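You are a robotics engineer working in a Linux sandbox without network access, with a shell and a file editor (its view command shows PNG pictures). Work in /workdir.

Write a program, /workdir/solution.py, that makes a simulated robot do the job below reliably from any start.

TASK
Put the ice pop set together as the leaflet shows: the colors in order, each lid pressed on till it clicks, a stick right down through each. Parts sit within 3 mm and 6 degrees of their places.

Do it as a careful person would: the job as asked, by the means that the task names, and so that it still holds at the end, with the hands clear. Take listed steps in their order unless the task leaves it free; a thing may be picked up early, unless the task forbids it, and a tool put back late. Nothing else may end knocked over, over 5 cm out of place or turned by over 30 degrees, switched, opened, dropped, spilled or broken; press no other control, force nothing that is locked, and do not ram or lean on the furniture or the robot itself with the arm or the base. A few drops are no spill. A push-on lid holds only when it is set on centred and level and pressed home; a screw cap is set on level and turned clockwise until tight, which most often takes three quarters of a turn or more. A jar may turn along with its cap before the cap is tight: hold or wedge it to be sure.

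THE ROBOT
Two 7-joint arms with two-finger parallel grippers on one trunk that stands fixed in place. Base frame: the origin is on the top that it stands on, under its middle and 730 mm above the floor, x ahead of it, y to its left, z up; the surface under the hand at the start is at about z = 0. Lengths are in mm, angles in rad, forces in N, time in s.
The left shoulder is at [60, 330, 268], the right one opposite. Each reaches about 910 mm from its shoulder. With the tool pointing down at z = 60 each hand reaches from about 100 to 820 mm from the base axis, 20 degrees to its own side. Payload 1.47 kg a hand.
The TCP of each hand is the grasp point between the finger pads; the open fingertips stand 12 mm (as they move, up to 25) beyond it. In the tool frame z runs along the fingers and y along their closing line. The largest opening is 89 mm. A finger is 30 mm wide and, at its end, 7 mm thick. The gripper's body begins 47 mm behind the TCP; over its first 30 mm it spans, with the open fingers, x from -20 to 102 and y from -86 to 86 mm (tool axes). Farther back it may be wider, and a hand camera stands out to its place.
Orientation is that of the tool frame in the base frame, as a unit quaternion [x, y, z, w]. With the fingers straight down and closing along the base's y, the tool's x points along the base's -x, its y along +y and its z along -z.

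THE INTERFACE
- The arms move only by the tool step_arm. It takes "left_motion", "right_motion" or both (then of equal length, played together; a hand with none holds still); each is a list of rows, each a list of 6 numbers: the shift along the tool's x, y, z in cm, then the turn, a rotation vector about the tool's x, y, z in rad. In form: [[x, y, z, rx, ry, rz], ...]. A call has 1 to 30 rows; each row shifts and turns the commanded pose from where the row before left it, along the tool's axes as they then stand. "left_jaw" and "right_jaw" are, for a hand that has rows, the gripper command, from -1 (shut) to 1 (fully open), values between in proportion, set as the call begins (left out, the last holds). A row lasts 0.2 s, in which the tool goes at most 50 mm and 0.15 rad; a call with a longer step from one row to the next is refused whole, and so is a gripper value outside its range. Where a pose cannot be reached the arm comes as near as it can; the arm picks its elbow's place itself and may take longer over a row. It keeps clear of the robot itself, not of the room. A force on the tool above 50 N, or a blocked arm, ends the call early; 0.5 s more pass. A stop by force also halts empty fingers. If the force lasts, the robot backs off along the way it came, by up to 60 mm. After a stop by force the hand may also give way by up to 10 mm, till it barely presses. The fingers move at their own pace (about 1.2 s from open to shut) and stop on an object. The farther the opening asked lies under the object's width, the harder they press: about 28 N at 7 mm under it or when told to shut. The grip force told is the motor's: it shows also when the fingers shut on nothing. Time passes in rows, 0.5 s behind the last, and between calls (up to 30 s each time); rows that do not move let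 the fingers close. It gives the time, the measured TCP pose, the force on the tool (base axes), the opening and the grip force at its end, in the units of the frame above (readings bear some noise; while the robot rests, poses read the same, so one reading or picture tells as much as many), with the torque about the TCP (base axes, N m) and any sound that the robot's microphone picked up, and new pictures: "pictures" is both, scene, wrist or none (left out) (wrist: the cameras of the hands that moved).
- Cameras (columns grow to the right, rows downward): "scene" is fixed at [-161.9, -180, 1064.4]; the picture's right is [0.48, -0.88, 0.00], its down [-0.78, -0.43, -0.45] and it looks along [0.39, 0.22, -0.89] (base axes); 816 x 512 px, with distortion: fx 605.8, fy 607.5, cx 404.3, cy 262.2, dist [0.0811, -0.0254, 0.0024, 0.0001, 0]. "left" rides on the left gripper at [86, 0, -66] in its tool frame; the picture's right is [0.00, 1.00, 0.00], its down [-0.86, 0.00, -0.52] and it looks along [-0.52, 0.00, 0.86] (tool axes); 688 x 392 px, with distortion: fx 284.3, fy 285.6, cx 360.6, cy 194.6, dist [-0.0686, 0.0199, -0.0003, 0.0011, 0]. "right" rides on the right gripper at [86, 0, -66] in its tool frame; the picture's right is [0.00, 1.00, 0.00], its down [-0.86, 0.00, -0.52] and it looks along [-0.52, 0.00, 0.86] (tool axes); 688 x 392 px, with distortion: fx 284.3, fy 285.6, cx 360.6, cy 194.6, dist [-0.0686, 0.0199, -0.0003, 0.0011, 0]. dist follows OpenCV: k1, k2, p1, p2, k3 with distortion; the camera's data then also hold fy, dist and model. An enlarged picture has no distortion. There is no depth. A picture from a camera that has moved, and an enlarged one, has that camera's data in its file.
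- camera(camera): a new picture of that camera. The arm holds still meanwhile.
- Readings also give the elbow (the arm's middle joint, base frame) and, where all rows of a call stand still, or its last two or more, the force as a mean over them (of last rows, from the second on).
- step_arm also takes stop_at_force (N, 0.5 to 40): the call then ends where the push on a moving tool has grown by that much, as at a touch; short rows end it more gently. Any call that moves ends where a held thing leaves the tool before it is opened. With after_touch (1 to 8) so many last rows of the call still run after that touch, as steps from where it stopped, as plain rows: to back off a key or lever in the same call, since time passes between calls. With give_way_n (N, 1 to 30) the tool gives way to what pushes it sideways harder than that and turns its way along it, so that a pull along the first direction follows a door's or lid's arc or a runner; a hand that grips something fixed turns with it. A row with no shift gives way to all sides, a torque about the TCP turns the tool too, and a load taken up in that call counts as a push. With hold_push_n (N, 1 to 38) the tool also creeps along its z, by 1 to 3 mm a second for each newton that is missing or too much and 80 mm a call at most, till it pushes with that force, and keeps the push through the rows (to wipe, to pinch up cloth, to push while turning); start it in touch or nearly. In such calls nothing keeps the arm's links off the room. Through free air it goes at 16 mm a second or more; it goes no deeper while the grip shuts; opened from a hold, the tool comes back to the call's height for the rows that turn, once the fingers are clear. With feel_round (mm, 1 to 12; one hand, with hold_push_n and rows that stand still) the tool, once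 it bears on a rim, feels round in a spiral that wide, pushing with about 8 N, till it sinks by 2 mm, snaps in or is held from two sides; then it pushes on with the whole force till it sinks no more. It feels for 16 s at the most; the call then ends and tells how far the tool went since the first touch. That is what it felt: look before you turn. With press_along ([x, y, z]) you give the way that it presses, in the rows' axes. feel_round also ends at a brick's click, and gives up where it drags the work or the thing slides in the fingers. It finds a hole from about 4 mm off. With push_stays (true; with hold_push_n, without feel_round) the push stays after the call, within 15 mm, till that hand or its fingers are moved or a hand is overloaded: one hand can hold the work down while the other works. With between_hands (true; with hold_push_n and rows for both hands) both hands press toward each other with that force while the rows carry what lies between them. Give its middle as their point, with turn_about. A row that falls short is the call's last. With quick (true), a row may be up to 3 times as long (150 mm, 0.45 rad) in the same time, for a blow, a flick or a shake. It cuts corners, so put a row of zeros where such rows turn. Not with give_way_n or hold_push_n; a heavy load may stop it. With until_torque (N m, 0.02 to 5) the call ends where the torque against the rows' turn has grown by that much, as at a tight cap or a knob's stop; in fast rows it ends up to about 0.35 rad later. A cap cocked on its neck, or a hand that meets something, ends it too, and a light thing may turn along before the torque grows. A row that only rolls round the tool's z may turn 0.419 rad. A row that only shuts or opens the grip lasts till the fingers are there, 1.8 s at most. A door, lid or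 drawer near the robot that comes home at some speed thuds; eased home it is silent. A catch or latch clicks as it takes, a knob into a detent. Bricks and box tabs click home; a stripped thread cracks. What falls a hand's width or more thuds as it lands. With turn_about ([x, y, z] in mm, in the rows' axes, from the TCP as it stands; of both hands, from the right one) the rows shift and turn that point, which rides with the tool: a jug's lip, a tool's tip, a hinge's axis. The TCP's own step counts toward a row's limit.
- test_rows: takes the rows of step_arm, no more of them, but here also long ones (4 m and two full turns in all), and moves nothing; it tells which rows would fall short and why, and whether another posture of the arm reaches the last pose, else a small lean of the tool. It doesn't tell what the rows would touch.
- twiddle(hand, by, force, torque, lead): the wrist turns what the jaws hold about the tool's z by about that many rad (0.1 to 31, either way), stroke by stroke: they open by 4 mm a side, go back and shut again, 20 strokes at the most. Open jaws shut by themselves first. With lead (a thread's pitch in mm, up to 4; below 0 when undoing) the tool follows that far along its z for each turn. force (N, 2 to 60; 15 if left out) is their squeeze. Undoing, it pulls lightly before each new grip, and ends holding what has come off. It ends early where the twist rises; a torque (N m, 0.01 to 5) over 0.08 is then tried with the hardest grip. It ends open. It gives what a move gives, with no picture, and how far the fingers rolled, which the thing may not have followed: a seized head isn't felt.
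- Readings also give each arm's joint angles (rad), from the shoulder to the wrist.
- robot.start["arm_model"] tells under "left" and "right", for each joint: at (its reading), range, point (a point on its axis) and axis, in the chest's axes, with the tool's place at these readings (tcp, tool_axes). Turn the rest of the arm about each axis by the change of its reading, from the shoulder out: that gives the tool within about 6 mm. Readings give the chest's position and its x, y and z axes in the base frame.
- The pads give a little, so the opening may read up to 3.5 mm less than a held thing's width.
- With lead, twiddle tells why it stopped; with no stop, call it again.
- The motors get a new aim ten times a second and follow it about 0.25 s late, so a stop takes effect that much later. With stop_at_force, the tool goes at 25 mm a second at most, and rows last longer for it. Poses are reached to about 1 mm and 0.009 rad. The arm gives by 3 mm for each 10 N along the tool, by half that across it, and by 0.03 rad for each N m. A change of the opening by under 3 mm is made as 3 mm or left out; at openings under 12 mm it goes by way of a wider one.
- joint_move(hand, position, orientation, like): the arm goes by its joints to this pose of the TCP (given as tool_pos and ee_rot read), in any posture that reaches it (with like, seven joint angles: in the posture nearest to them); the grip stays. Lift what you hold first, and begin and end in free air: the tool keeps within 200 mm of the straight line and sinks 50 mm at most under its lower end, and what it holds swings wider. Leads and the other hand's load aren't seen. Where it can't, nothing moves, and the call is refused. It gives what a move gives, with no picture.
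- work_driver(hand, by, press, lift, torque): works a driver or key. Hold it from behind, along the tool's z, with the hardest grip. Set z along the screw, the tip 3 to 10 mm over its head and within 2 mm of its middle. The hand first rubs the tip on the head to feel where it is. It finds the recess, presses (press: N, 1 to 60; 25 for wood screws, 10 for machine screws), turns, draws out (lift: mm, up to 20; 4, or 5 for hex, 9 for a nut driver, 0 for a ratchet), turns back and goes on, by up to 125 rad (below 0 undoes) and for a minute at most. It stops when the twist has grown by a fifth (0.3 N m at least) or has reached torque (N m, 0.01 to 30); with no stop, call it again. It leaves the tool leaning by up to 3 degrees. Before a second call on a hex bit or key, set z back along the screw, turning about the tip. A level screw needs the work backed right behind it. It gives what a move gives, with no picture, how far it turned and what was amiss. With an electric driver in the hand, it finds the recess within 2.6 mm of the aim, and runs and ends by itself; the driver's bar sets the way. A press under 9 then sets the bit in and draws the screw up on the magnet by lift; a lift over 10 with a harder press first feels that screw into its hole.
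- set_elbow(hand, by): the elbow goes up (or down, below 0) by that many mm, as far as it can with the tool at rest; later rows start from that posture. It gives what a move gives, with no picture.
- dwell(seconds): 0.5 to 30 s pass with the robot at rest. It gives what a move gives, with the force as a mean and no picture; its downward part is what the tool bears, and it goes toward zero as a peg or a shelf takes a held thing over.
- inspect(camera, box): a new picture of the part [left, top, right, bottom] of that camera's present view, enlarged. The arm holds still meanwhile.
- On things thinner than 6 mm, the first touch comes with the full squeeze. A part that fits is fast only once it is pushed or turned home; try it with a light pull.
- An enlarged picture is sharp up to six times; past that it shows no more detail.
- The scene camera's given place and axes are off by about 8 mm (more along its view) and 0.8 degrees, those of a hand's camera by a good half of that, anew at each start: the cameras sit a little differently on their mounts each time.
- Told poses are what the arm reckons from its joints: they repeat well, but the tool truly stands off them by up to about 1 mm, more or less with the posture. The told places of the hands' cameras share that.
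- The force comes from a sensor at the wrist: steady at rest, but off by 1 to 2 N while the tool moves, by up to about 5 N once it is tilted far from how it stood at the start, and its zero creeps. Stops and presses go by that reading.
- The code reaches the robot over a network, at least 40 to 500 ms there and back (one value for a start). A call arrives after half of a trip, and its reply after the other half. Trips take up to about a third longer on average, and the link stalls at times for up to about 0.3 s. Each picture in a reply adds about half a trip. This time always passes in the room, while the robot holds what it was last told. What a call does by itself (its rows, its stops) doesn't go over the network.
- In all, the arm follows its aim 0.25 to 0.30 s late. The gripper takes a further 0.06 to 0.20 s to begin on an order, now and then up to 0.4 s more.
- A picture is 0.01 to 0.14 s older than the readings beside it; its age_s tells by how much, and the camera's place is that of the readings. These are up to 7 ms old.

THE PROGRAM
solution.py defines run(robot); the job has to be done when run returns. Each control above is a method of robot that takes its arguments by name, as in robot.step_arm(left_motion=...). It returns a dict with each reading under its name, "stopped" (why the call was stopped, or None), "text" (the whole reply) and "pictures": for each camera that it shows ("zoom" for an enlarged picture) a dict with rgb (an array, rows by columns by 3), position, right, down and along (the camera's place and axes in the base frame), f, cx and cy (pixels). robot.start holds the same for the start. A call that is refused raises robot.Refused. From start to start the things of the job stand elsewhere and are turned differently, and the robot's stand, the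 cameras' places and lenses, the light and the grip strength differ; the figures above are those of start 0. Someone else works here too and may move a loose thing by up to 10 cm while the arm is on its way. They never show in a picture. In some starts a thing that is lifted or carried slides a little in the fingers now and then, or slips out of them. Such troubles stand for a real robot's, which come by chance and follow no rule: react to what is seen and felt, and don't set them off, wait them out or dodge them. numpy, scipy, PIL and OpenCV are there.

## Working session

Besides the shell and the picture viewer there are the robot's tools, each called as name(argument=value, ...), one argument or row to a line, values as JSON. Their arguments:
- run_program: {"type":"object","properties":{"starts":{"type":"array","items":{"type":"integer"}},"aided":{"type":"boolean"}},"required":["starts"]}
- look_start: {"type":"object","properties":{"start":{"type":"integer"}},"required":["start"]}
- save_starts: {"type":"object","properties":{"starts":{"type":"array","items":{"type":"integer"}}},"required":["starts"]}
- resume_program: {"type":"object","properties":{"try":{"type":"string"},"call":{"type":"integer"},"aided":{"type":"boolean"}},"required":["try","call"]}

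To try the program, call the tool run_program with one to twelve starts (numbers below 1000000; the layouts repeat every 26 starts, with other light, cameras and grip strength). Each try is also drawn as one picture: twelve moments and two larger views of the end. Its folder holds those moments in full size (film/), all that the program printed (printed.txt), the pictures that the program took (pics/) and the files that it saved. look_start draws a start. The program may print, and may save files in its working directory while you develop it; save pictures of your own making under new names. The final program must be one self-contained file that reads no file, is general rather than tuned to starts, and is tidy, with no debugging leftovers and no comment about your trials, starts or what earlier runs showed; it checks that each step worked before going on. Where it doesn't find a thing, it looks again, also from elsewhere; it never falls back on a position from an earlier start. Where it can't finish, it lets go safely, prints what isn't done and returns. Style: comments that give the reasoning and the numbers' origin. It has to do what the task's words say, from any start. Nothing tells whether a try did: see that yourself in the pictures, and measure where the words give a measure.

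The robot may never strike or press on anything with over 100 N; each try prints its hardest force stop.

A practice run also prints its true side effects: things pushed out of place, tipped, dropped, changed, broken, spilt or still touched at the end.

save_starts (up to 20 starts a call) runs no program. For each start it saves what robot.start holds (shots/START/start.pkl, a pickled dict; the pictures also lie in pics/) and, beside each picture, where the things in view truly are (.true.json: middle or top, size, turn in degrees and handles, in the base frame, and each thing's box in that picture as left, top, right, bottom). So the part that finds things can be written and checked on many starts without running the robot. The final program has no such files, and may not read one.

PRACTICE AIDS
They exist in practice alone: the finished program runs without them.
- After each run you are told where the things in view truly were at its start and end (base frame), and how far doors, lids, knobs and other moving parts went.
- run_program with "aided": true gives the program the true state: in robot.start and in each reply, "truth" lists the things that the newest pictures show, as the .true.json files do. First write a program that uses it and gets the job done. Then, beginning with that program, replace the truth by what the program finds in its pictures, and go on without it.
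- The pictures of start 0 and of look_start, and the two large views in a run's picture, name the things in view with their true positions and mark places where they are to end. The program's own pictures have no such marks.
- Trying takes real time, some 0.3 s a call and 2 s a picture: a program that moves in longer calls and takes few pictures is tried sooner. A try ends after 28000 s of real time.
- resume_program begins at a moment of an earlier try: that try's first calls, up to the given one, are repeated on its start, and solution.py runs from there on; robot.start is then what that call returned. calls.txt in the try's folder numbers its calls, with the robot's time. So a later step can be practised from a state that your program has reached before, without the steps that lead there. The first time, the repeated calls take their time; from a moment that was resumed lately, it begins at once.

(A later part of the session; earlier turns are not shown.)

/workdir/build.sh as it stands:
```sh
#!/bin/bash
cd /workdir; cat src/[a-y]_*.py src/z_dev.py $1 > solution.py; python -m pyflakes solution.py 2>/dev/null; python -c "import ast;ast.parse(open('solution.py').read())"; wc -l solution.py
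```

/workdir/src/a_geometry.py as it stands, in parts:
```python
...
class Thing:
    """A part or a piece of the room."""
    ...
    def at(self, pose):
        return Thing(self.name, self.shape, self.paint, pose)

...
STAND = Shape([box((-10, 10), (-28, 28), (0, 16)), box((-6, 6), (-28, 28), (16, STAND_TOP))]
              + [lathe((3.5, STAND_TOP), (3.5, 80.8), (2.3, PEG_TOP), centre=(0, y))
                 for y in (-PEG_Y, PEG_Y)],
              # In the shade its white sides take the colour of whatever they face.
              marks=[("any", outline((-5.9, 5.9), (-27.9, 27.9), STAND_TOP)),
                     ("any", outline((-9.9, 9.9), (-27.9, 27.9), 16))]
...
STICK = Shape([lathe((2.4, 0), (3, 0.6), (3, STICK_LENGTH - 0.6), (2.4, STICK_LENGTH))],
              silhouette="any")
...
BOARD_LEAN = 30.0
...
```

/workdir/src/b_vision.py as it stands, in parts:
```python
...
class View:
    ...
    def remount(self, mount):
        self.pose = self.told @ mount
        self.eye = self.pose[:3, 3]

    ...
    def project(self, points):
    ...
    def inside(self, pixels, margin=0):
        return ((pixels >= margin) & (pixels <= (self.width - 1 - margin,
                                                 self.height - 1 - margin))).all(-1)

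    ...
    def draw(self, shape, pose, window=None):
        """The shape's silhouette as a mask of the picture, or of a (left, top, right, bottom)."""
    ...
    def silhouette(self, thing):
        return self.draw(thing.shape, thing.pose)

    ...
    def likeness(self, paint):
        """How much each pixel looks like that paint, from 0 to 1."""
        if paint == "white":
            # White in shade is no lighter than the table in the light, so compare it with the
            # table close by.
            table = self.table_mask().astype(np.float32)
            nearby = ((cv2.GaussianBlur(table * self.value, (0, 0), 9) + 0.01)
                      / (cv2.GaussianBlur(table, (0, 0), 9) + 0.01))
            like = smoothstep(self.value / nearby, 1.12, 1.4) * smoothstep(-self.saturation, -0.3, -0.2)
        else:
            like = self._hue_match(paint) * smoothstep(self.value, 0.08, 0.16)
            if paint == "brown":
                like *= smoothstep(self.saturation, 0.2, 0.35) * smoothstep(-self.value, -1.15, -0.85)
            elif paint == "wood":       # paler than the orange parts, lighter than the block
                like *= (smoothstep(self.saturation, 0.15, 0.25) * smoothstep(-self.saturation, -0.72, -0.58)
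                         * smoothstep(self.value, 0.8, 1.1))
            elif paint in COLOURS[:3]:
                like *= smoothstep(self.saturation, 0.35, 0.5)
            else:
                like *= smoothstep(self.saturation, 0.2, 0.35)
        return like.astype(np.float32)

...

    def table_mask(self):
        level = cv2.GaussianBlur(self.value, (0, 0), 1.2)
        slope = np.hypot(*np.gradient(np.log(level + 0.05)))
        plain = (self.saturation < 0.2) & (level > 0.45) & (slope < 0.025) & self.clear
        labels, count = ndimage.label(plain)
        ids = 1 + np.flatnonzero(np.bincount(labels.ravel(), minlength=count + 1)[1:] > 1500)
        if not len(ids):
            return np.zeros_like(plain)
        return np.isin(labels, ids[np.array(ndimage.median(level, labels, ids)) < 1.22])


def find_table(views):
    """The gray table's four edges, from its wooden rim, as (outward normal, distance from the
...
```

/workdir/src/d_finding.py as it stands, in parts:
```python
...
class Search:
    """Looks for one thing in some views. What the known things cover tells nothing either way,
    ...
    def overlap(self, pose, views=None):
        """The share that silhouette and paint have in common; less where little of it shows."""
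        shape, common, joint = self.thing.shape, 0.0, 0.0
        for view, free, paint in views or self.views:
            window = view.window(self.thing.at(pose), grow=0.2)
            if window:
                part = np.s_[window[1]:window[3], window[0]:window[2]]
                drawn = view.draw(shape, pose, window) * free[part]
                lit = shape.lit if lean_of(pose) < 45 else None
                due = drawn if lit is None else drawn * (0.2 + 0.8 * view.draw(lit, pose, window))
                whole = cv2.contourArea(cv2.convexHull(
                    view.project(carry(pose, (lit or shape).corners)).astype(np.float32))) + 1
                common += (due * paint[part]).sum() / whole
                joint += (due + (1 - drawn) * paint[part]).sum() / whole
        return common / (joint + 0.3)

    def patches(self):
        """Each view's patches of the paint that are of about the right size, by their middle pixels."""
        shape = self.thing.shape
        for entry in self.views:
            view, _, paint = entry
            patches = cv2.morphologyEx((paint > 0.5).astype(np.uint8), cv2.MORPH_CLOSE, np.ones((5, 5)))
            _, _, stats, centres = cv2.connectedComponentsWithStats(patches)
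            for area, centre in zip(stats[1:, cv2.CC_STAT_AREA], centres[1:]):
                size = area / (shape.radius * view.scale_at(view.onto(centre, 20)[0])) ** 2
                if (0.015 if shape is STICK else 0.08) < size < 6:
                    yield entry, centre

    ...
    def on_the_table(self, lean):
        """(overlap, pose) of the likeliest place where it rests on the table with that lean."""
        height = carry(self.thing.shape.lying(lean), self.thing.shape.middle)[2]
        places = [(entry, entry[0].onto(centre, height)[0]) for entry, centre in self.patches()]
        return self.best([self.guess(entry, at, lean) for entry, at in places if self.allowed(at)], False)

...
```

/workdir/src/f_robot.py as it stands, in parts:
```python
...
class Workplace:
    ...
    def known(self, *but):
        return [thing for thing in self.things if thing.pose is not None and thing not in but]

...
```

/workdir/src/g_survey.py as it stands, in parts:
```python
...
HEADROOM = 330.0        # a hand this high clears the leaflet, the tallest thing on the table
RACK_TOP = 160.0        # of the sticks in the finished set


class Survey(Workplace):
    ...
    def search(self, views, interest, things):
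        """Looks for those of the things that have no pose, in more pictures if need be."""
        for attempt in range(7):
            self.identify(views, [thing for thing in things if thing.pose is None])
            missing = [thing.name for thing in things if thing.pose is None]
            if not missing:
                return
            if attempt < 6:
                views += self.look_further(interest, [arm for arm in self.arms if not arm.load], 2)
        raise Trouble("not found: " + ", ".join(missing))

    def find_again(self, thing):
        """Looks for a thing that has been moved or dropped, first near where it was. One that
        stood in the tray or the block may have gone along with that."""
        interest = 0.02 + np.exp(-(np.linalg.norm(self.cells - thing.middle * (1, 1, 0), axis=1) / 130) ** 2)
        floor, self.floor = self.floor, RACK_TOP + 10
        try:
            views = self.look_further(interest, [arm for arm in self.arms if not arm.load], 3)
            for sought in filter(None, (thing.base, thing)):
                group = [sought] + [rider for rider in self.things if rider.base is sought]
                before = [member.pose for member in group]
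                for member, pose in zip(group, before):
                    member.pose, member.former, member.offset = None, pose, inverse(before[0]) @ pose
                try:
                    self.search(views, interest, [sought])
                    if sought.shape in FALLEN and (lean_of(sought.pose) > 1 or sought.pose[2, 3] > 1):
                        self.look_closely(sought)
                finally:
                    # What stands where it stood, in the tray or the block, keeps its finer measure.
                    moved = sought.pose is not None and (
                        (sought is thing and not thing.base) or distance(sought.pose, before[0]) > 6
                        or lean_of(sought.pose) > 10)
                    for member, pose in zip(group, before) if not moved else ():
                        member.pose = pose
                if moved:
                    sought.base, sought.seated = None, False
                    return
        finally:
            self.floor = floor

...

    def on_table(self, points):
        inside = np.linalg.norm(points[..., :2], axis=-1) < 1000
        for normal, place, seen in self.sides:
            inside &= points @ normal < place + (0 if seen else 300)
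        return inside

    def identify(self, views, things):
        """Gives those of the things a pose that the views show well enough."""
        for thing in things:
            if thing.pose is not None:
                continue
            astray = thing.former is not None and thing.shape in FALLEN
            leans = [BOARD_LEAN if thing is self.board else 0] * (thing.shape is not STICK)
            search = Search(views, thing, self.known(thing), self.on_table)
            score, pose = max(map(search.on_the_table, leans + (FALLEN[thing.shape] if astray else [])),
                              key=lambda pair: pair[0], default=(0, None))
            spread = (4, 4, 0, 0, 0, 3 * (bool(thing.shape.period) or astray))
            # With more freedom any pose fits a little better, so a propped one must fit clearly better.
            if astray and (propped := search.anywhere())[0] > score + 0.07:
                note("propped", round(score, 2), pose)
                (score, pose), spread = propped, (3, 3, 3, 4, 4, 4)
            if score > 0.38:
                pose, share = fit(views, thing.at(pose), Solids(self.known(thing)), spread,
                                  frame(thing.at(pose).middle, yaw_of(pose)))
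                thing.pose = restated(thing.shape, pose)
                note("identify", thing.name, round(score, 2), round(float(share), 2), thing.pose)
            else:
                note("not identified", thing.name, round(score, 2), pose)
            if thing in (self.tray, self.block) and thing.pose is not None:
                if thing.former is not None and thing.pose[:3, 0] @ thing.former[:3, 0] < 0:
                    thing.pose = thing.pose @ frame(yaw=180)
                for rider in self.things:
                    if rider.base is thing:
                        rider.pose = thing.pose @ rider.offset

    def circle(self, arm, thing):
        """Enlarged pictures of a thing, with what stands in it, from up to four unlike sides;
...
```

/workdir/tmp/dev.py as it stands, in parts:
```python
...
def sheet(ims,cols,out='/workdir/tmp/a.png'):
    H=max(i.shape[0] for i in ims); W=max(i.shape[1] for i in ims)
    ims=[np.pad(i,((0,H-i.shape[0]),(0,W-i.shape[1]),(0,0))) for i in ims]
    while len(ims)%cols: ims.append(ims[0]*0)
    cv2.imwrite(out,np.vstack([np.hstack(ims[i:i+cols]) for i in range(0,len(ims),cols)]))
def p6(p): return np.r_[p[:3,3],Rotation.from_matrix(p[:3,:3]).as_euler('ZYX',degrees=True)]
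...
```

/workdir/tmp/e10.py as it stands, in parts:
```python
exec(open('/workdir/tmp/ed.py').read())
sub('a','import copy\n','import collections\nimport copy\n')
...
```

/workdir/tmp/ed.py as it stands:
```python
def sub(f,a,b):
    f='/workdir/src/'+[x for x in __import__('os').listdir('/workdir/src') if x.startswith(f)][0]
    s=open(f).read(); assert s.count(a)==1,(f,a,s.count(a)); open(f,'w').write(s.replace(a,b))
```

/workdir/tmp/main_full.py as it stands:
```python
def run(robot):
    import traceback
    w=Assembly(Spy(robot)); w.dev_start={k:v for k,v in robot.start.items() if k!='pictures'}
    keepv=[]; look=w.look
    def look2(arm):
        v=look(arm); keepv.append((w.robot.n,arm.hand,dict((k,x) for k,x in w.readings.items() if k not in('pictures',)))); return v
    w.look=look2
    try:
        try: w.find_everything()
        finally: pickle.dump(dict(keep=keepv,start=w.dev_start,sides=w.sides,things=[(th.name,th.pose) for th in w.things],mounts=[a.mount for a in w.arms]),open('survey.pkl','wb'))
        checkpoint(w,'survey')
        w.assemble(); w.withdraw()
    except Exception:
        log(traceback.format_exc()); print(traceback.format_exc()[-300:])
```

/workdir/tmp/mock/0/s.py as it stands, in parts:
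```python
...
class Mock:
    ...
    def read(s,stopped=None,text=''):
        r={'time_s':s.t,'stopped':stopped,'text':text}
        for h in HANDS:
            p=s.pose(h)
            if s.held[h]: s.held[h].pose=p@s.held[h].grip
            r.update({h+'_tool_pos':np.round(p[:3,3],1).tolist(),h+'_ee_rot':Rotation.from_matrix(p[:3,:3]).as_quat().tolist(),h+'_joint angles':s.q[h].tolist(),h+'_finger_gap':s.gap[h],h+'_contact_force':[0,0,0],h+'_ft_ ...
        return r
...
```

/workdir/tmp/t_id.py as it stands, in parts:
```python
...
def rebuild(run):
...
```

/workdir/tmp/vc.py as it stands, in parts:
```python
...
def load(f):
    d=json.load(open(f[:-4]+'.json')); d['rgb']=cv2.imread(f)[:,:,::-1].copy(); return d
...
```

View /workdir/tmp/a.png

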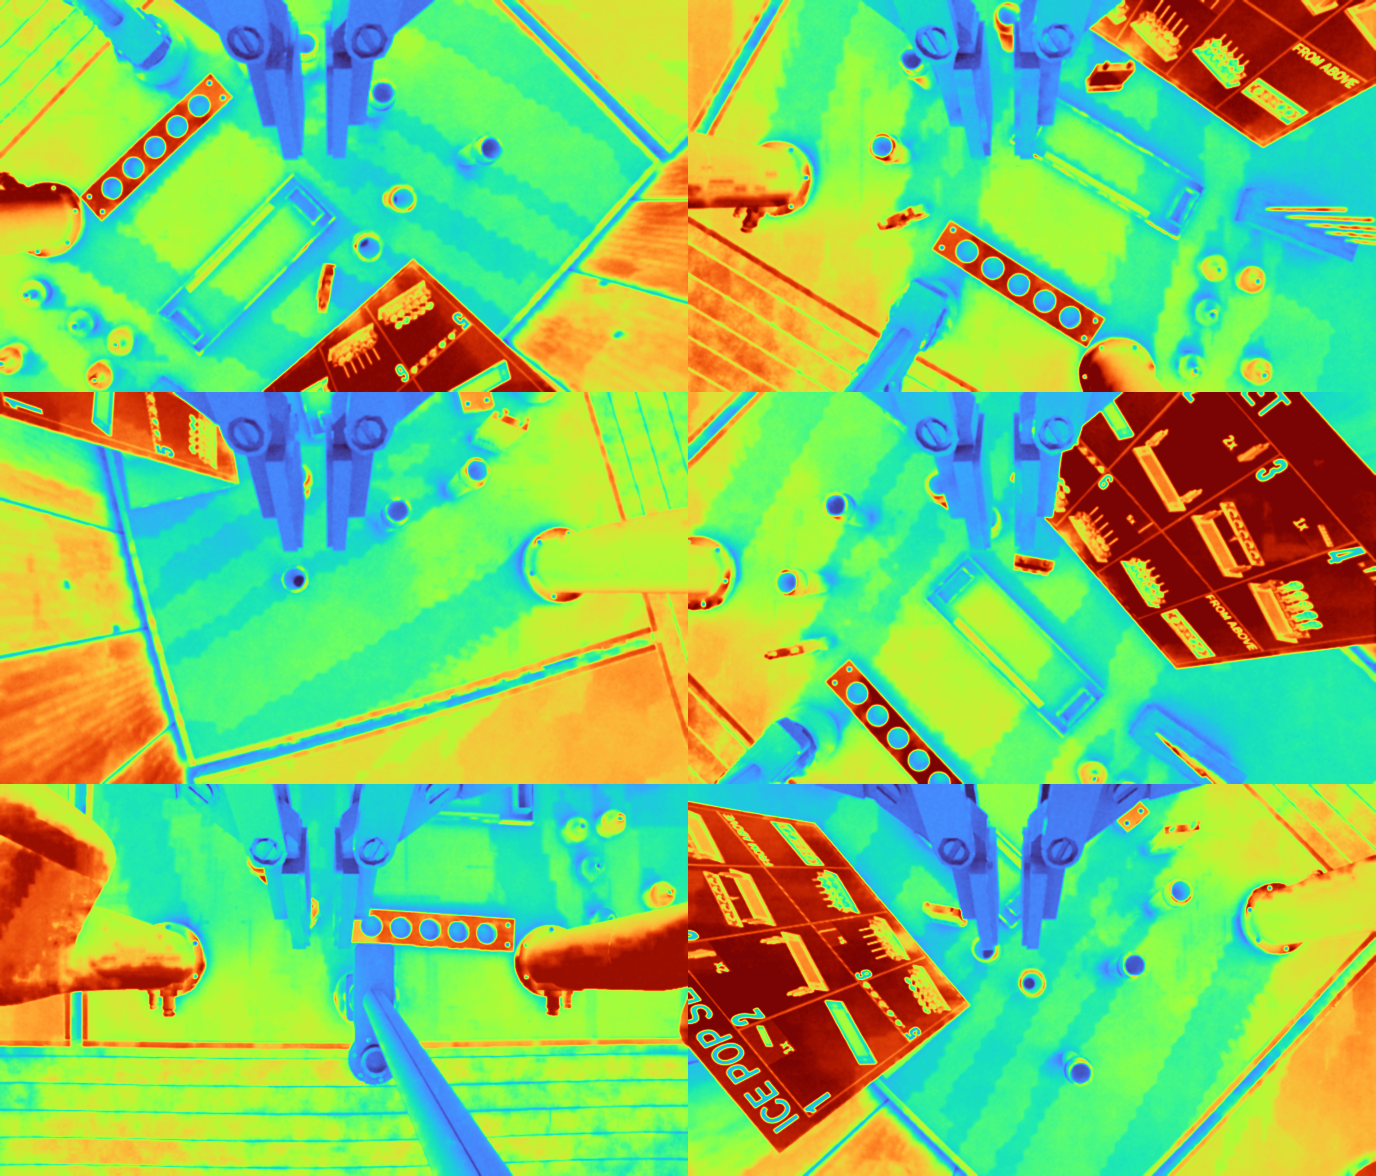

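```bash
cd /workdir && cat > tmp/b_white.py <<'E'
__name__='x'
exec(open('tmp/t_id.py').read())
OUT=[]
def note(*a): OUT.append(a)
def truth(n):
    T={}
    for c in ('scene','left','right'):
        for t in json.load(open(f'shots/{n%26}/pics/000_{c}.true.json'))['things']: T[(t['name'],tuple(t['centre']))]=t
    return list(T.values())
if os.environ.get('PATCH'): exec(open(os.environ['PATCH']).read())
for run in sys.argv[1:]:
    w,views,S=rebuild('runs/'+run); n=int(run.split('start')[1]); T=truth(n)
    w.sides=find_table(views); views=views[2:12]
    for t,(nm,p) in zip(w.things,S['things']):
        if t.paint!='white' or t is w.board: t.pose=p
    if w.block.pose is None or w.molds[0].pose is None: w.identify(views,[t for t in w.things if t.paint!='white'])
    extra=Thing('third',STAND,'white'); w.things.append(extra)
    OUT.clear(); w.identify(views,[w.plate,*w.stands,extra]); s=run
    for o in OUT:
        p=o[-1]; 
        d=min([np.hypot(*(np.array(t['centre'][:2])-p[:2,3])) for t in T if t['name'] in('end stand','rack plate')],default=-1) if p is not None else -1
        s+=' | %s %s %s d%d'%(o[1][:5],o[2],o[3] if o[0]=='identify' else '-',d)
    print(s,flush=True)
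E
R1="026_start1 026_start2 027_start3 027_start4 027_start5 027_start6 029_start7 018_start0"; R2="029_start9 030_start10 030_start11 030_start13 030_start14 030_start6 030_start8 029_start11"
(python tmp/b_white.py $R1 > tmp/o1 2>&1 &  python tmp/b_white.py $R2 > tmp/o2 2>&1; wait); cat tmp/o1 tmp/o2
```

```text
026_start1 | rack  0.61 0.89 d0 | stand 0.49 0.72 d1 | stand 0.48 0.63 d1 | third 0.23 - d89
026_start2 | rack  0.77 0.78 d2 | stand 0.81 0.7 d1 | stand 0.75 0.62 d1 | third 0 - d-1
027_start3 | rack  0.76 0.92 d0 | stand 0.85 0.64 d0 | stand 0.43 0.64 d427 | third 0 - d-1
027_start4 | rack  0.75 0.84 d1 | stand 0.8 0.51 d1 | stand 0.45 0.33 d2 | third 0.29 - d45
027_start5 | rack  0.76 0.95 d1 | stand 0.76 0.6 d1 | stand 0.71 0.76 d0 | third 0.18 - d184
027_start6 | rack  0.77 0.97 d1 | stand 0.46 0.56 d0 | stand 0.42 0.58 d2 | third 0.15 - d92
029_start7 | rack  0.74 0.7 d2 | stand 0.77 0.51 d2 | stand 0.63 0.42 d1 | third 0 - d-1
018_start0 | rack  0.73 0.72 d0 | stand 0.57 0.72 d1 | stand 0.56 0.51 d2 | third 0.24 - d759
029_start9 | rack  0.77 0.82 d1 | stand 0.76 0.56 d0 | stand 0.47 0.57 d1 | third 0.15 - d126
030_start10 | rack  0.3 - d9 | stand 0.62 0.45 d3 | stand 0.38 - d45 | third 0.38 - d45
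030_start11 | rack  0.79 0.87 d1 | stand 0.77 0.5 d3 | stand 0.55 0.63 d0 | third 0.17 - d252
030_start13 | rack  0.75 0.76 d2 | stand 0.75 0.61 d2 | stand 0.48 0.61 d2 | third 0.33 - d405
030_start14 | rack  0.78 0.91 d1 | stand 0.65 0.73 d1 | stand 0.43 0.54 d2 | third 0.18 - d128
030_start6 | rack  0.76 0.99 d1 | stand 0.5 0.61 d0 | stand 0.43 0.65 d1 | third 0 - d-1
030_start8 | rack  0.75 1.0 d0 | stand 0.57 0.74 d0 | stand 0.52 0.79 d0 | third 0.17 - d104
029_start11 | rack  0.8 0.93 d1 | stand 0.83 0.67 d1 | stand 0.55 0.71 d0 | third 0.17 - d252
```

```bash
cd /workdir && cat > tmp/b_white2.py <<'E'
__name__='x'
exec(open('tmp/t_id.py').read())
def note(*a): pass
if os.environ.get('PATCH'): exec(open(os.environ['PATCH']).read())
rows=[]
for spec in sys.argv[1:]:
    run,k=spec.split(':')
    w,views,S=rebuild('runs/'+run); w.sides=find_table(views); views=views[2:12]
    for t,(nm,p) in zip(w.things,S['things']): t.pose=p
    st=w.stands[int(k)]; a=[];b=[]
    s=Search(views,st,w.known(st),w.on_table)
    for e in s.views:
        v,free,paint=e
        c=v.project(st.middle)
        if v.inside(c,5) and len(a)<7:
            M=np.array([[2.5,0,90-2.5*c[0]],[0,2.5,80-2.5*c[1]]])
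            im=np.clip(v.rgb*v.gray,0,255).astype(np.uint8)[:,:,::-1].copy()
            mk=np.dstack([paint*255]*3).astype(np.uint8); mk[~free]=(90,0,0)
            A=cv2.warpAffine(im,M,(180,160),flags=cv2.INTER_CUBIC); B=cv2.warpAffine(mk,M,(180,160),flags=0)
            cs=cv2.findContours(cv2.warpAffine(v.silhouette(st),M,(180,160)),cv2.RETR_EXTERNAL,cv2.CHAIN_APPROX_SIMPLE)[0]; cv2.drawContours(B,cs,-1,(0,255,0),1)
            a.append(np.vstack([A[::2,::2].repeat(1,0),B[::2,::2]]) if 0 else np.hstack([A[20:140,40:140],B[20:140,40:140]]))
    print(spec,round(s.overlap(st.pose),2))
    rows+=a+[a[0]*0]*(7-len(a))
sheet(rows,7)
E
python tmp/b_white2.py 026_start1:0 026_start1:1 027_start3:1 027_start4:1 027_start6:0 027_start6:1 029_start9:1 030_start13:1 030_start14:1
```

```text
026_start1:0 0.53
026_start1:1 0.48
027_start3:1 0.42
027_start4:1 0.44
027_start6:0 0.46
027_start6:1 0.42
029_start9:1 0.46
030_start13:1 0.47
030_start14:1 0.42
```

View /workdir/tmp/a.png

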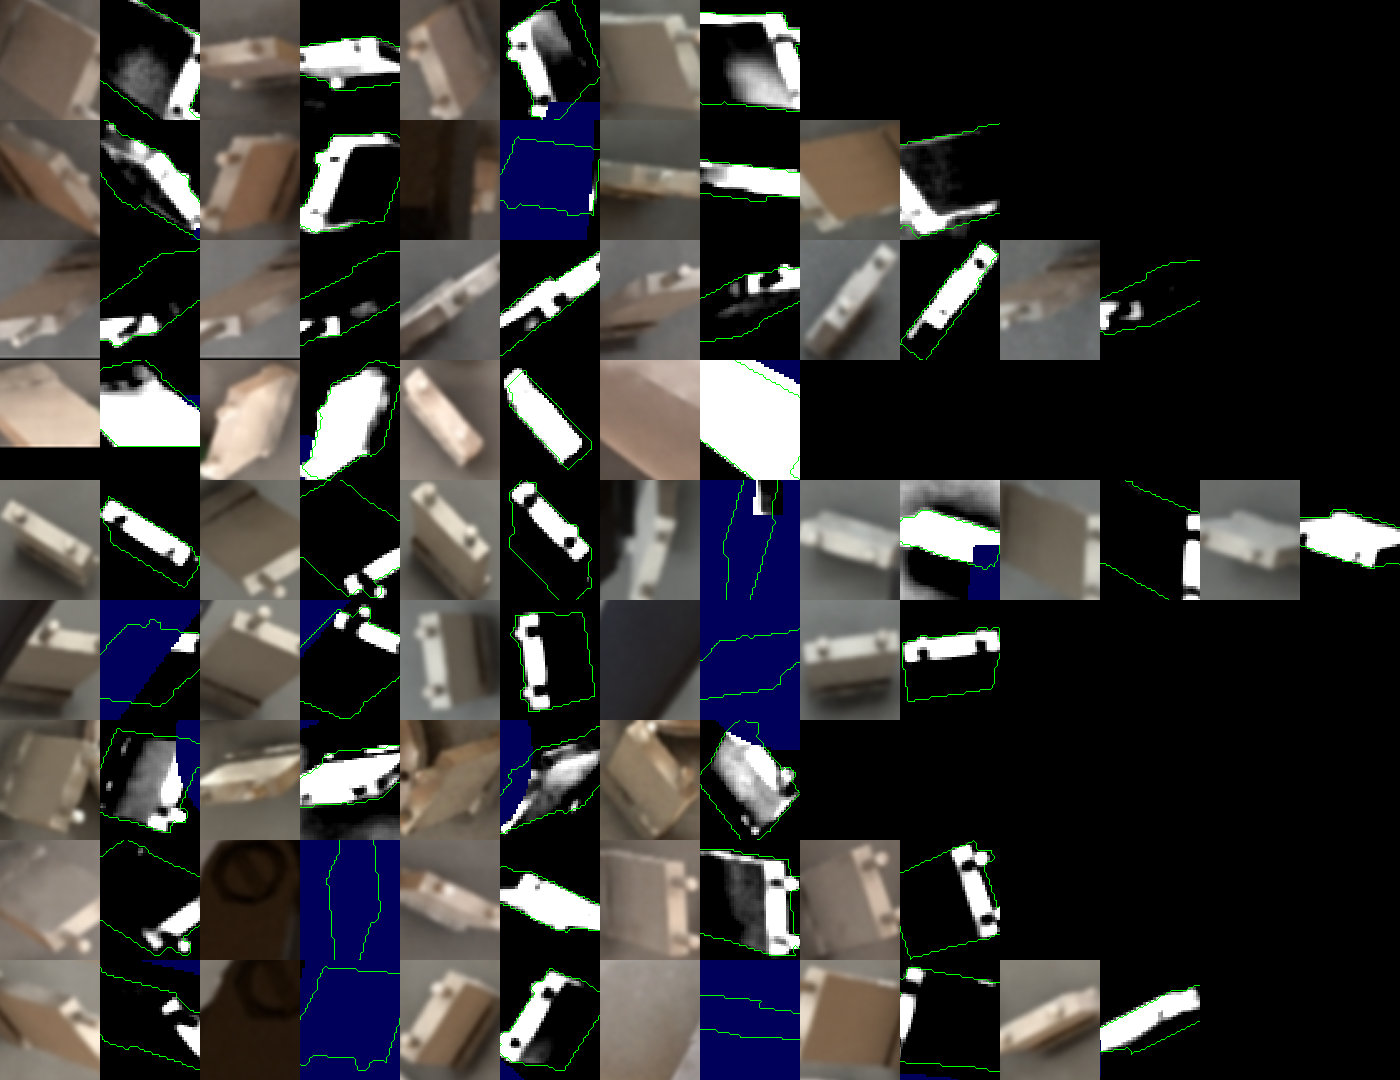

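```bash
cd /workdir && python - <<'E'
exec(open('tmp/ed.py').read())
sub('b','''            table = self.table_mask().astype(np.float32)
''','''            table = self.table_mask(LIM).astype(np.float32)
''')
sub('b','def table_mask(self):','def table_mask(self, lightest=1.22):')
sub('b','labels, ids)) < 1.22])','labels, ids)) < lightest])')
sub('d','(0.2 + 0.8 * view.draw(lit, pose, window))','np.maximum(view.draw(lit, pose, window), SIDE + SIDE2 * paint[part])')
E
sed -i '1a import os\nLIM=float(os.environ.get("LIM",1.7)); SIDE=float(os.environ.get("SIDE",.2)); SIDE2=float(os.environ.get("SIDE2",0))' src/b_vision.py
R1="026_start1 026_start2 027_start3 027_start4 027_start5 027_start6 029_start7 018_start0"; R2="029_start9 030_start10 030_start11 030_start13 030_start14 030_start6 030_start8"
for v in "LIM=1.7 SIDE=.2" "LIM=1.7 SIDE=.05 SIDE2=.15"; do echo $v; (env $v python tmp/b_white.py $R1 > tmp/o1 2>&1 &  env $v python tmp/b_white.py $R2 > tmp/o2 2>&1; wait); cat tmp/o1 tmp/o2; done
```

```text
LIM=1.7 SIDE=.2
026_start1 | rack  0.74 0.89 d0 | stand 0.5 0.63 d1 | stand 0.53 0.72 d1 | third 0.26 - d90
026_start2 | rack  0.77 0.78 d2 | stand 0.81 0.7 d1 | stand 0.75 0.62 d1 | third 0 - d-1
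027_start3 | rack  0.76 0.92 d0 | stand 0.85 0.64 d0 | stand 0.43 0.64 d427 | third 0 - d-1
027_start4 | rack  0.75 0.84 d1 | stand 0.81 0.51 d1 | stand 0.51 0.33 d2 | third 0 - d-1
027_start5 | rack  0.76 0.95 d1 | stand 0.76 0.6 d1 | stand 0.71 0.76 d0 | third 0 - d-1
027_start6 | rack  0.77 0.97 d1 | stand 0.53 0.56 d0 | stand 0.42 0.58 d2 | third 0 - d-1
029_start7 | rack  0.74 0.7 d2 | stand 0.77 0.51 d2 | stand 0.63 0.42 d1 | third 0 - d-1
018_start0 | rack  0.73 0.72 d0 | stand 0.55 0.72 d1 | stand 0.6 0.5 d2 | third 0.24 - d759
029_start9 | rack  0.77 0.82 d1 | stand 0.76 0.56 d0 | stand 0.49 0.6 d1 | third 0 - d-1
030_start10 | rack  0.57 0.41 d7 | stand 0.62 0.45 d3 | stand 0.38 - d45 | third 0.38 - d45
030_start11 | rack  0.79 0.87 d1 | stand 0.77 0.5 d3 | stand 0.55 0.63 d0 | third 0.13 - d260
030_start13 | rack  0.75 0.76 d2 | stand 0.75 0.61 d2 | stand 0.48 0.61 d2 | third 0.33 - d405
030_start14 | rack  0.78 0.91 d1 | stand 0.76 0.73 d1 | stand 0.42 0.55 d2 | third 0.16 - d130
030_start6 | rack  0.76 0.99 d1 | stand 0.52 0.61 d0 | stand 0.43 0.65 d1 | third 0 - d-1
030_start8 | rack  0.75 1.0 d0 | stand 0.57 0.74 d0 | stand 0.52 0.79 d0 | third 0.17 - d104
LIM=1.7 SIDE=.05 SIDE2=.15
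026_start1 | rack  0.74 0.89 d0 | stand 0.61 0.72 d1 | stand 0.6 0.63 d1 | third 0.31 - d91
026_start2 | rack  0.77 0.78 d2 | stand 0.84 0.7 d1 | stand 0.81 0.62 d1 | third 0.15 - d182
027_start3 | rack  0.76 0.92 d0 | stand 0.87 0.64 d0 | stand 0.54 0.64 d427 | third 0.15 - d360
027_start4 | rack  0.75 0.84 d1 | stand 0.81 0.52 d1 | stand 0.6 0.33 d2 | third 0 - d-1
027_start5 | rack  0.76 0.95 d1 | stand 0.82 0.59 d1 | stand 0.8 0.76 d0 | third 0.12 - d357
027_start6 | rack  0.77 0.97 d1 | stand 0.66 0.56 d0 | stand 0.56 0.58 d2 | third 0.15 - d102
029_start7 | rack  0.74 0.7 d2 | stand 0.82 0.51 d2 | stand 0.69 0.43 d1 | third 0 - d-1
018_start0 | rack  0.73 0.72 d0 | stand 0.58 0.72 d1 | stand 0.72 0.5 d2 | third 0.26 - d755
029_start9 | rack  0.77 0.82 d1 | stand 0.81 0.58 d0 | stand 0.57 0.59 d1 | third 0 - d-1
030_start10 | rack  0.57 0.41 d7 | stand 0.62 0.45 d3 | stand 0.41 0.33 d6 | third 0.39 0.3 d46
030_start11 | rack  0.79 0.87 d1 | stand 0.8 0.49 d3 | stand 0.67 0.62 d0 | third 0.17 - d257
030_start13 | rack  0.75 0.76 d2 | stand 0.8 0.61 d2 | stand 0.62 0.61 d2 | third 0.35 - d405
030_start14 | rack  0.78 0.91 d1 | stand 0.83 0.73 d1 | stand 0.57 0.55 d2 | third 0.21 - d130
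030_start6 | rack  0.76 0.99 d1 | stand 0.66 0.61 d0 | stand 0.57 0.65 d1 | third 0 - d-1
030_start8 | rack  0.75 1.0 d0 | stand 0.7 0.74 d0 | stand 0.67 0.79 d0 | third 0.23 - d102
```

```bash
cd /workdir && cat > tmp/b_white3.py <<'E'
__name__='x'
exec(open('tmp/t_id.py').read())
OUT=[]
def note(*a): OUT.append(a)
rows=[]
for run in sys.argv[1:]:
    w,views,S=rebuild('runs/'+run); w.sides=find_table(views); views=views[2:12]
    for t,(nm,p) in zip(w.things,S['things']):
        if t.paint!='white' or t is w.board: t.pose=p
    w.identify(views,w.things)
    st=Thing('third',STAND,'white'); s=Search(views,st,w.known(),w.on_table); sc,st.pose=s.on_the_table(0); a=[]
    for e in s.views:
        v,free,paint=e
        c=v.project(st.middle)
        if v.inside(c,5) and len(a)<5:
            M=np.array([[1.,0,70-c[0]],[0,1,70-c[1]]])
            im=np.clip(v.rgb*v.gray,0,255).astype(np.uint8)[:,:,::-1].copy()
            mk=np.dstack([paint*255]*3).astype(np.uint8); mk[~free]=(90,0,0)
            A=cv2.warpAffine(im,M,(140,140),flags=cv2.INTER_CUBIC); B=cv2.warpAffine(mk,M,(140,140),flags=0)
            cs=cv2.findContours(cv2.warpAffine(v.silhouette(st),M,(140,140)),cv2.RETR_EXTERNAL,cv2.CHAIN_APPROX_SIMPLE)[0]; cv2.drawContours(B,cs,-1,(0,255,0),1)
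            a.append(np.hstack([A,B]))
    print(run,round(sc,2),p6(st.pose),[(round(s.overlap(st.pose,[e]),2)) for e in s.views])
    rows+=a+[a[0]*0]*(5-len(a))
sheet(rows,5)
E
LIM=1.7 SIDE=.05 SIDE2=.15 python tmp/b_white3.py 030_start10 030_start13 026_start1 018_start0 030_start8
```

```text
030_start10 0.39 [445.31 -25.36   0.   -14.32   0.     0.  ] [np.float32(0.41), np.float32(0.0), np.float32(0.0), np.float32(0.13), 0.0, np.float32(0.0), 0.0, 0.0, 0.0, 0.0]
030_start13 0.35 [ -2.22  51.23   0.   -19.1    0.     0.  ] [np.float32(0.61), 0.0, 0.0, np.float32(0.0), np.float32(0.0), np.float32(0.0), 0.0, 0.0]
026_start1 0.31 [159.81 417.98   0.   -26.78   0.     0.  ] [0.0, np.float32(0.0), np.float32(0.0), np.float32(0.0), np.float32(0.46), np.float32(0.09), 0.0, 0.0]
018_start0 0.26 [-101.39 -559.14    0.     90.      0.      0.  ] [0.0, 0.0, 0.0, 0.0, np.float32(0.0), np.float32(0.32), np.float32(0.0), np.float32(0.0)]
030_start8 0.23 [124.47  51.02   0.   107.39   0.     0.  ] [np.float32(0.0), np.float32(0.28), np.float32(0.0), np.float32(0.0), np.float32(0.0), np.float32(0.0), 0.0, 0.0]
```

View /workdir/tmp/a.png

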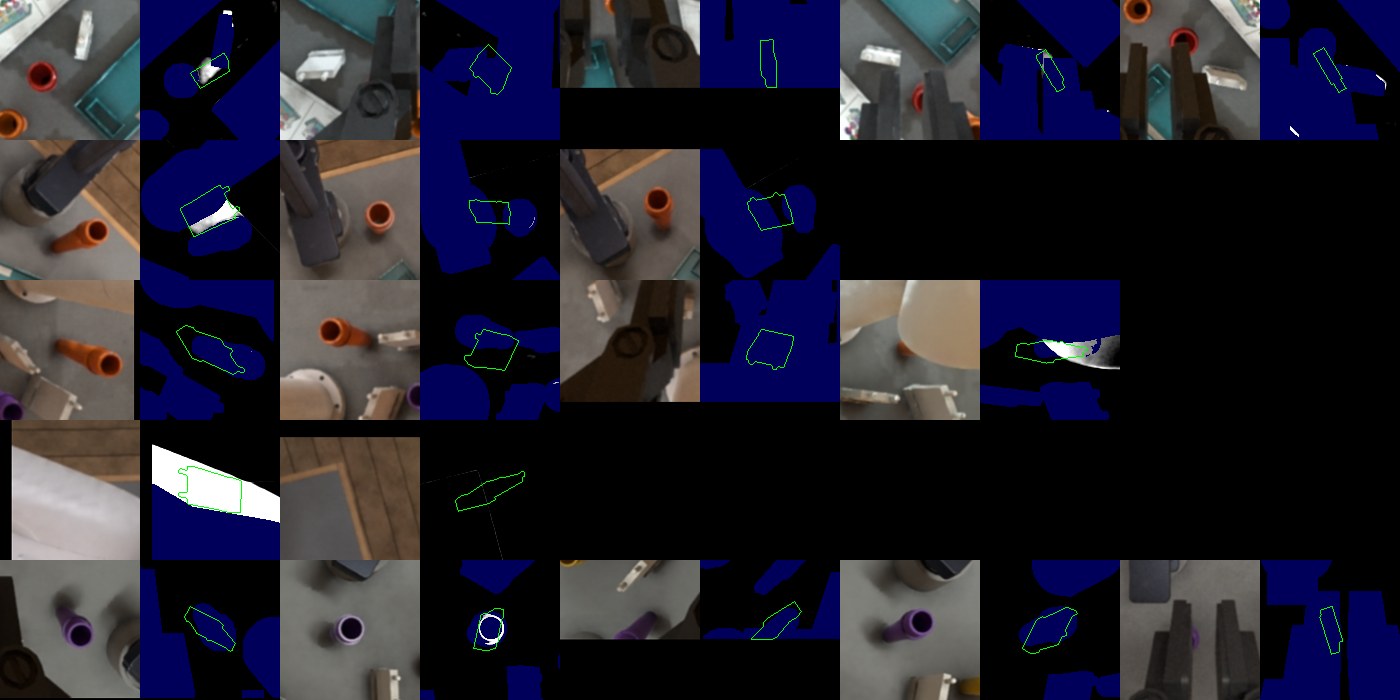

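```bash
cd /workdir && python - <<'E'
exec(open('tmp/ed.py').read())
sub('b','''import os
LIM=float(os.environ.get("LIM",1.7)); SIDE=float(os.environ.get("SIDE",.2)); SIDE2=float(os.environ.get("SIDE2",0))
''','')
sub('b','''            # White in shade is no lighter than the table in the light, so compare it with the
            # table close by.
            table = self.table_mask(LIM).astype(np.float32)
''','''            # White in shade is no lighter than the table in the light, so compare it with the
            # table close by, sunlit patches included.
            table = self.table_mask(lightest=1.7).astype(np.float32)
''')
sub('b','''    def table_mask(self, lightest=1.22):
''','''    def table_mask(self, lightest=1.22):
        """Large plain gray areas, up to that much lighter than the table mostly is."""
''')
sub('d','np.maximum(view.draw(lit, pose, window), SIDE + SIDE2 * paint[part])','np.maximum(view.draw(lit, pose, window), 0.05 + 0.15 * paint[part])')
sub('d','''    def patches(self):''','''    def support(self, pose):
        """The overlap without the view that helps it most, since a glare can fool any one view."""
        return min(self.overlap(pose, self.views[:k] + self.views[k + 1:]) for k in range(len(self.views)))

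    def patches(self):''')
sub('d','for view, free, paint in views or self.views:','for view, free, paint in self.views if views is None else views:')
E
cat > tmp/b_all.py <<'E'
__name__='x'
exec(open('tmp/t_id.py').read())
def note(*a): pass
for run in sys.argv[1:]:
    w,views,S=rebuild('runs/'+run); w.sides=find_table(views); views=views[2:10]; s=run
    for raw in (1,0):
      for v in views: v.remount(np.eye(4) if raw else v.arm.mount)
      for t in w.things: t.pose=None
      w.things+=[Thing('third',STAND,'white')]*(not raw)
      for t in w.things:
        if t.shape is STICK or (raw and t not in (w.board,w.tray,w.block,w.plate)): continue
        se=Search(views,t,w.known(t),w.on_table); sc,p=se.on_the_table(BOARD_LEAN if t is w.board else 0); su=se.support(p) if p is not None else 0
        if su<.55 or t.name=='third': s+=' | %s%s %.2f/%.2f'%('*'*raw,t.name,sc,su)
        w.identify(views,[t])
    print(s,flush=True)
E
R1="026_start1 026_start2 027_start3 027_start4 027_start5 027_start6 029_start7 018_start0"; R2="029_start9 030_start10 030_start11 030_start13 030_start14 030_start6 030_start8"
(python tmp/b_all.py $R1 > tmp/o1 2>&1 &  python tmp/b_all.py $R2 > tmp/o2 2>&1; wait); cat tmp/o1 tmp/o2
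```

```text
026_start1 | *rack plate 0.53/0.41 | orange mold 0.58/0.45 | stand 0.60/0.54 | third 0.31/0.08
026_start2 | third 0.14/0.01
027_start3 | stand 0.54/0.48 | third 0.15/0.00
027_start4 | green mold 0.63/0.53 | stand 0.60/0.53 | third 0.00/0.00
027_start5 | *leaflet 0.44/0.20 | *rack plate 0.43/0.35 | leaflet 0.46/0.30 | third 0.12/0.00
027_start6 | *leaflet 0.31/0.25 | *rack plate 0.44/0.41 | leaflet 0.31/0.25 | rack plate 0.46/0.42 | stand 0.49/0.42 | third 0.27/0.24
029_start7 | *leaflet 0.45/0.30 | leaflet 0.47/0.32 | third 0.00/0.00
018_start0 | *leaflet 0.60/0.53 | leaflet 0.60/0.53 | stand 0.58/0.46 | third 0.26/0.00
029_start9 | stand 0.57/0.52 | third 0.00/0.00
030_start10 | *rack plate 0.57/0.52 | rack plate 0.57/0.52 | red mold 0.69/0.46 | orange mold 0.57/0.45 | stand 0.62/0.53 | stand 0.41/0.30 | third 0.40/0.12
030_start11 | third 0.17/0.00
030_start13 | stand 0.62/0.55 | third 0.35/0.00
030_start14 | stand 0.49/0.33 | third 0.25/0.00
030_start6 | *leaflet 0.31/0.26 | *rack plate 0.44/0.41 | leaflet 0.31/0.26 | rack plate 0.46/0.42 | stand 0.51/0.43 | third 0.27/0.24
030_start8 | *leaflet 0.49/0.36 | leaflet 0.52/0.40 | third 0.22/0.00
```

```bash
cd /workdir && python - <<'E'
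exec(open('tmp/ed.py').read())
sub('d','''    def support(self, pose):
        """The overlap without the view that helps it most, since a glare can fool any one view."""
        return min(self.overlap(pose, self.views[:k] + self.views[k + 1:]) for k in range(len(self.views)))
''','''    def support(self, pose):
        """Like the overlap, but half of it counts without the view that helps most, since a lit
        patch can fool any one view."""
        without = min(self.overlap(pose, self.views[:k] + self.views[k + 1:]) for k in range(len(self.views)))
        return (self.overlap(pose) + without) / 2
''')
sub('g','''            if score > 0.38:
''','''            score = 0 if pose is None else search.support(pose)
            if score > FOUND:
''')
sub('g','''            else:
                note("not identified", thing.name, round(score, 2), pose)
''','''            elif score > FOUND / 2:
                note("not identified", thing.name, round(score, 2), pose)
                doubtful.append(thing.at(pose).middle)
''')
sub('g','''        """Gives those of the things a pose that the views show well enough."""
''','''        """Gives those of the things a pose that the views show well enough. Returns the places
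        where they show one faintly."""
        doubtful = []
''')
sub('g','''                        rider.pose = thing.pose @ rider.offset
''','''                        rider.pose = thing.pose @ rider.offset
        return doubtful
''')
sub('g','''            self.identify(views, [thing for thing in things if thing.pose is None])
''','''            for place in self.identify(views, things):
                interest += 0.3 * self.around(place)
''')
sub('g','''        interest = 0.02 + np.exp(-(np.linalg.norm(self.cells - thing.middle * (1, 1, 0), axis=1) / 130) ** 2)
''','''        interest = 0.02 + self.around(thing.middle)
''')
sub('g','''    def on_table(self, points):''','''    def around(self, place):
        """A weight for each cell, which falls off beyond the 100 mm that things get moved by."""
        return np.exp(-(np.linalg.norm((self.cells - place)[:, :2], axis=1) / 130) ** 2)

    def on_table(self, points):''')
sub('g','''RACK_TOP = 160.0        # of the sticks in the finished set
''','''RACK_TOP = 160.0        # of the sticks in the finished set
FOUND = 0.32            # support: a thing in plain view has 0.5 or more, a lit patch about 0.2
''')
E
./build.sh tmp/main_full.py
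```

```text
2323 solution.py
```

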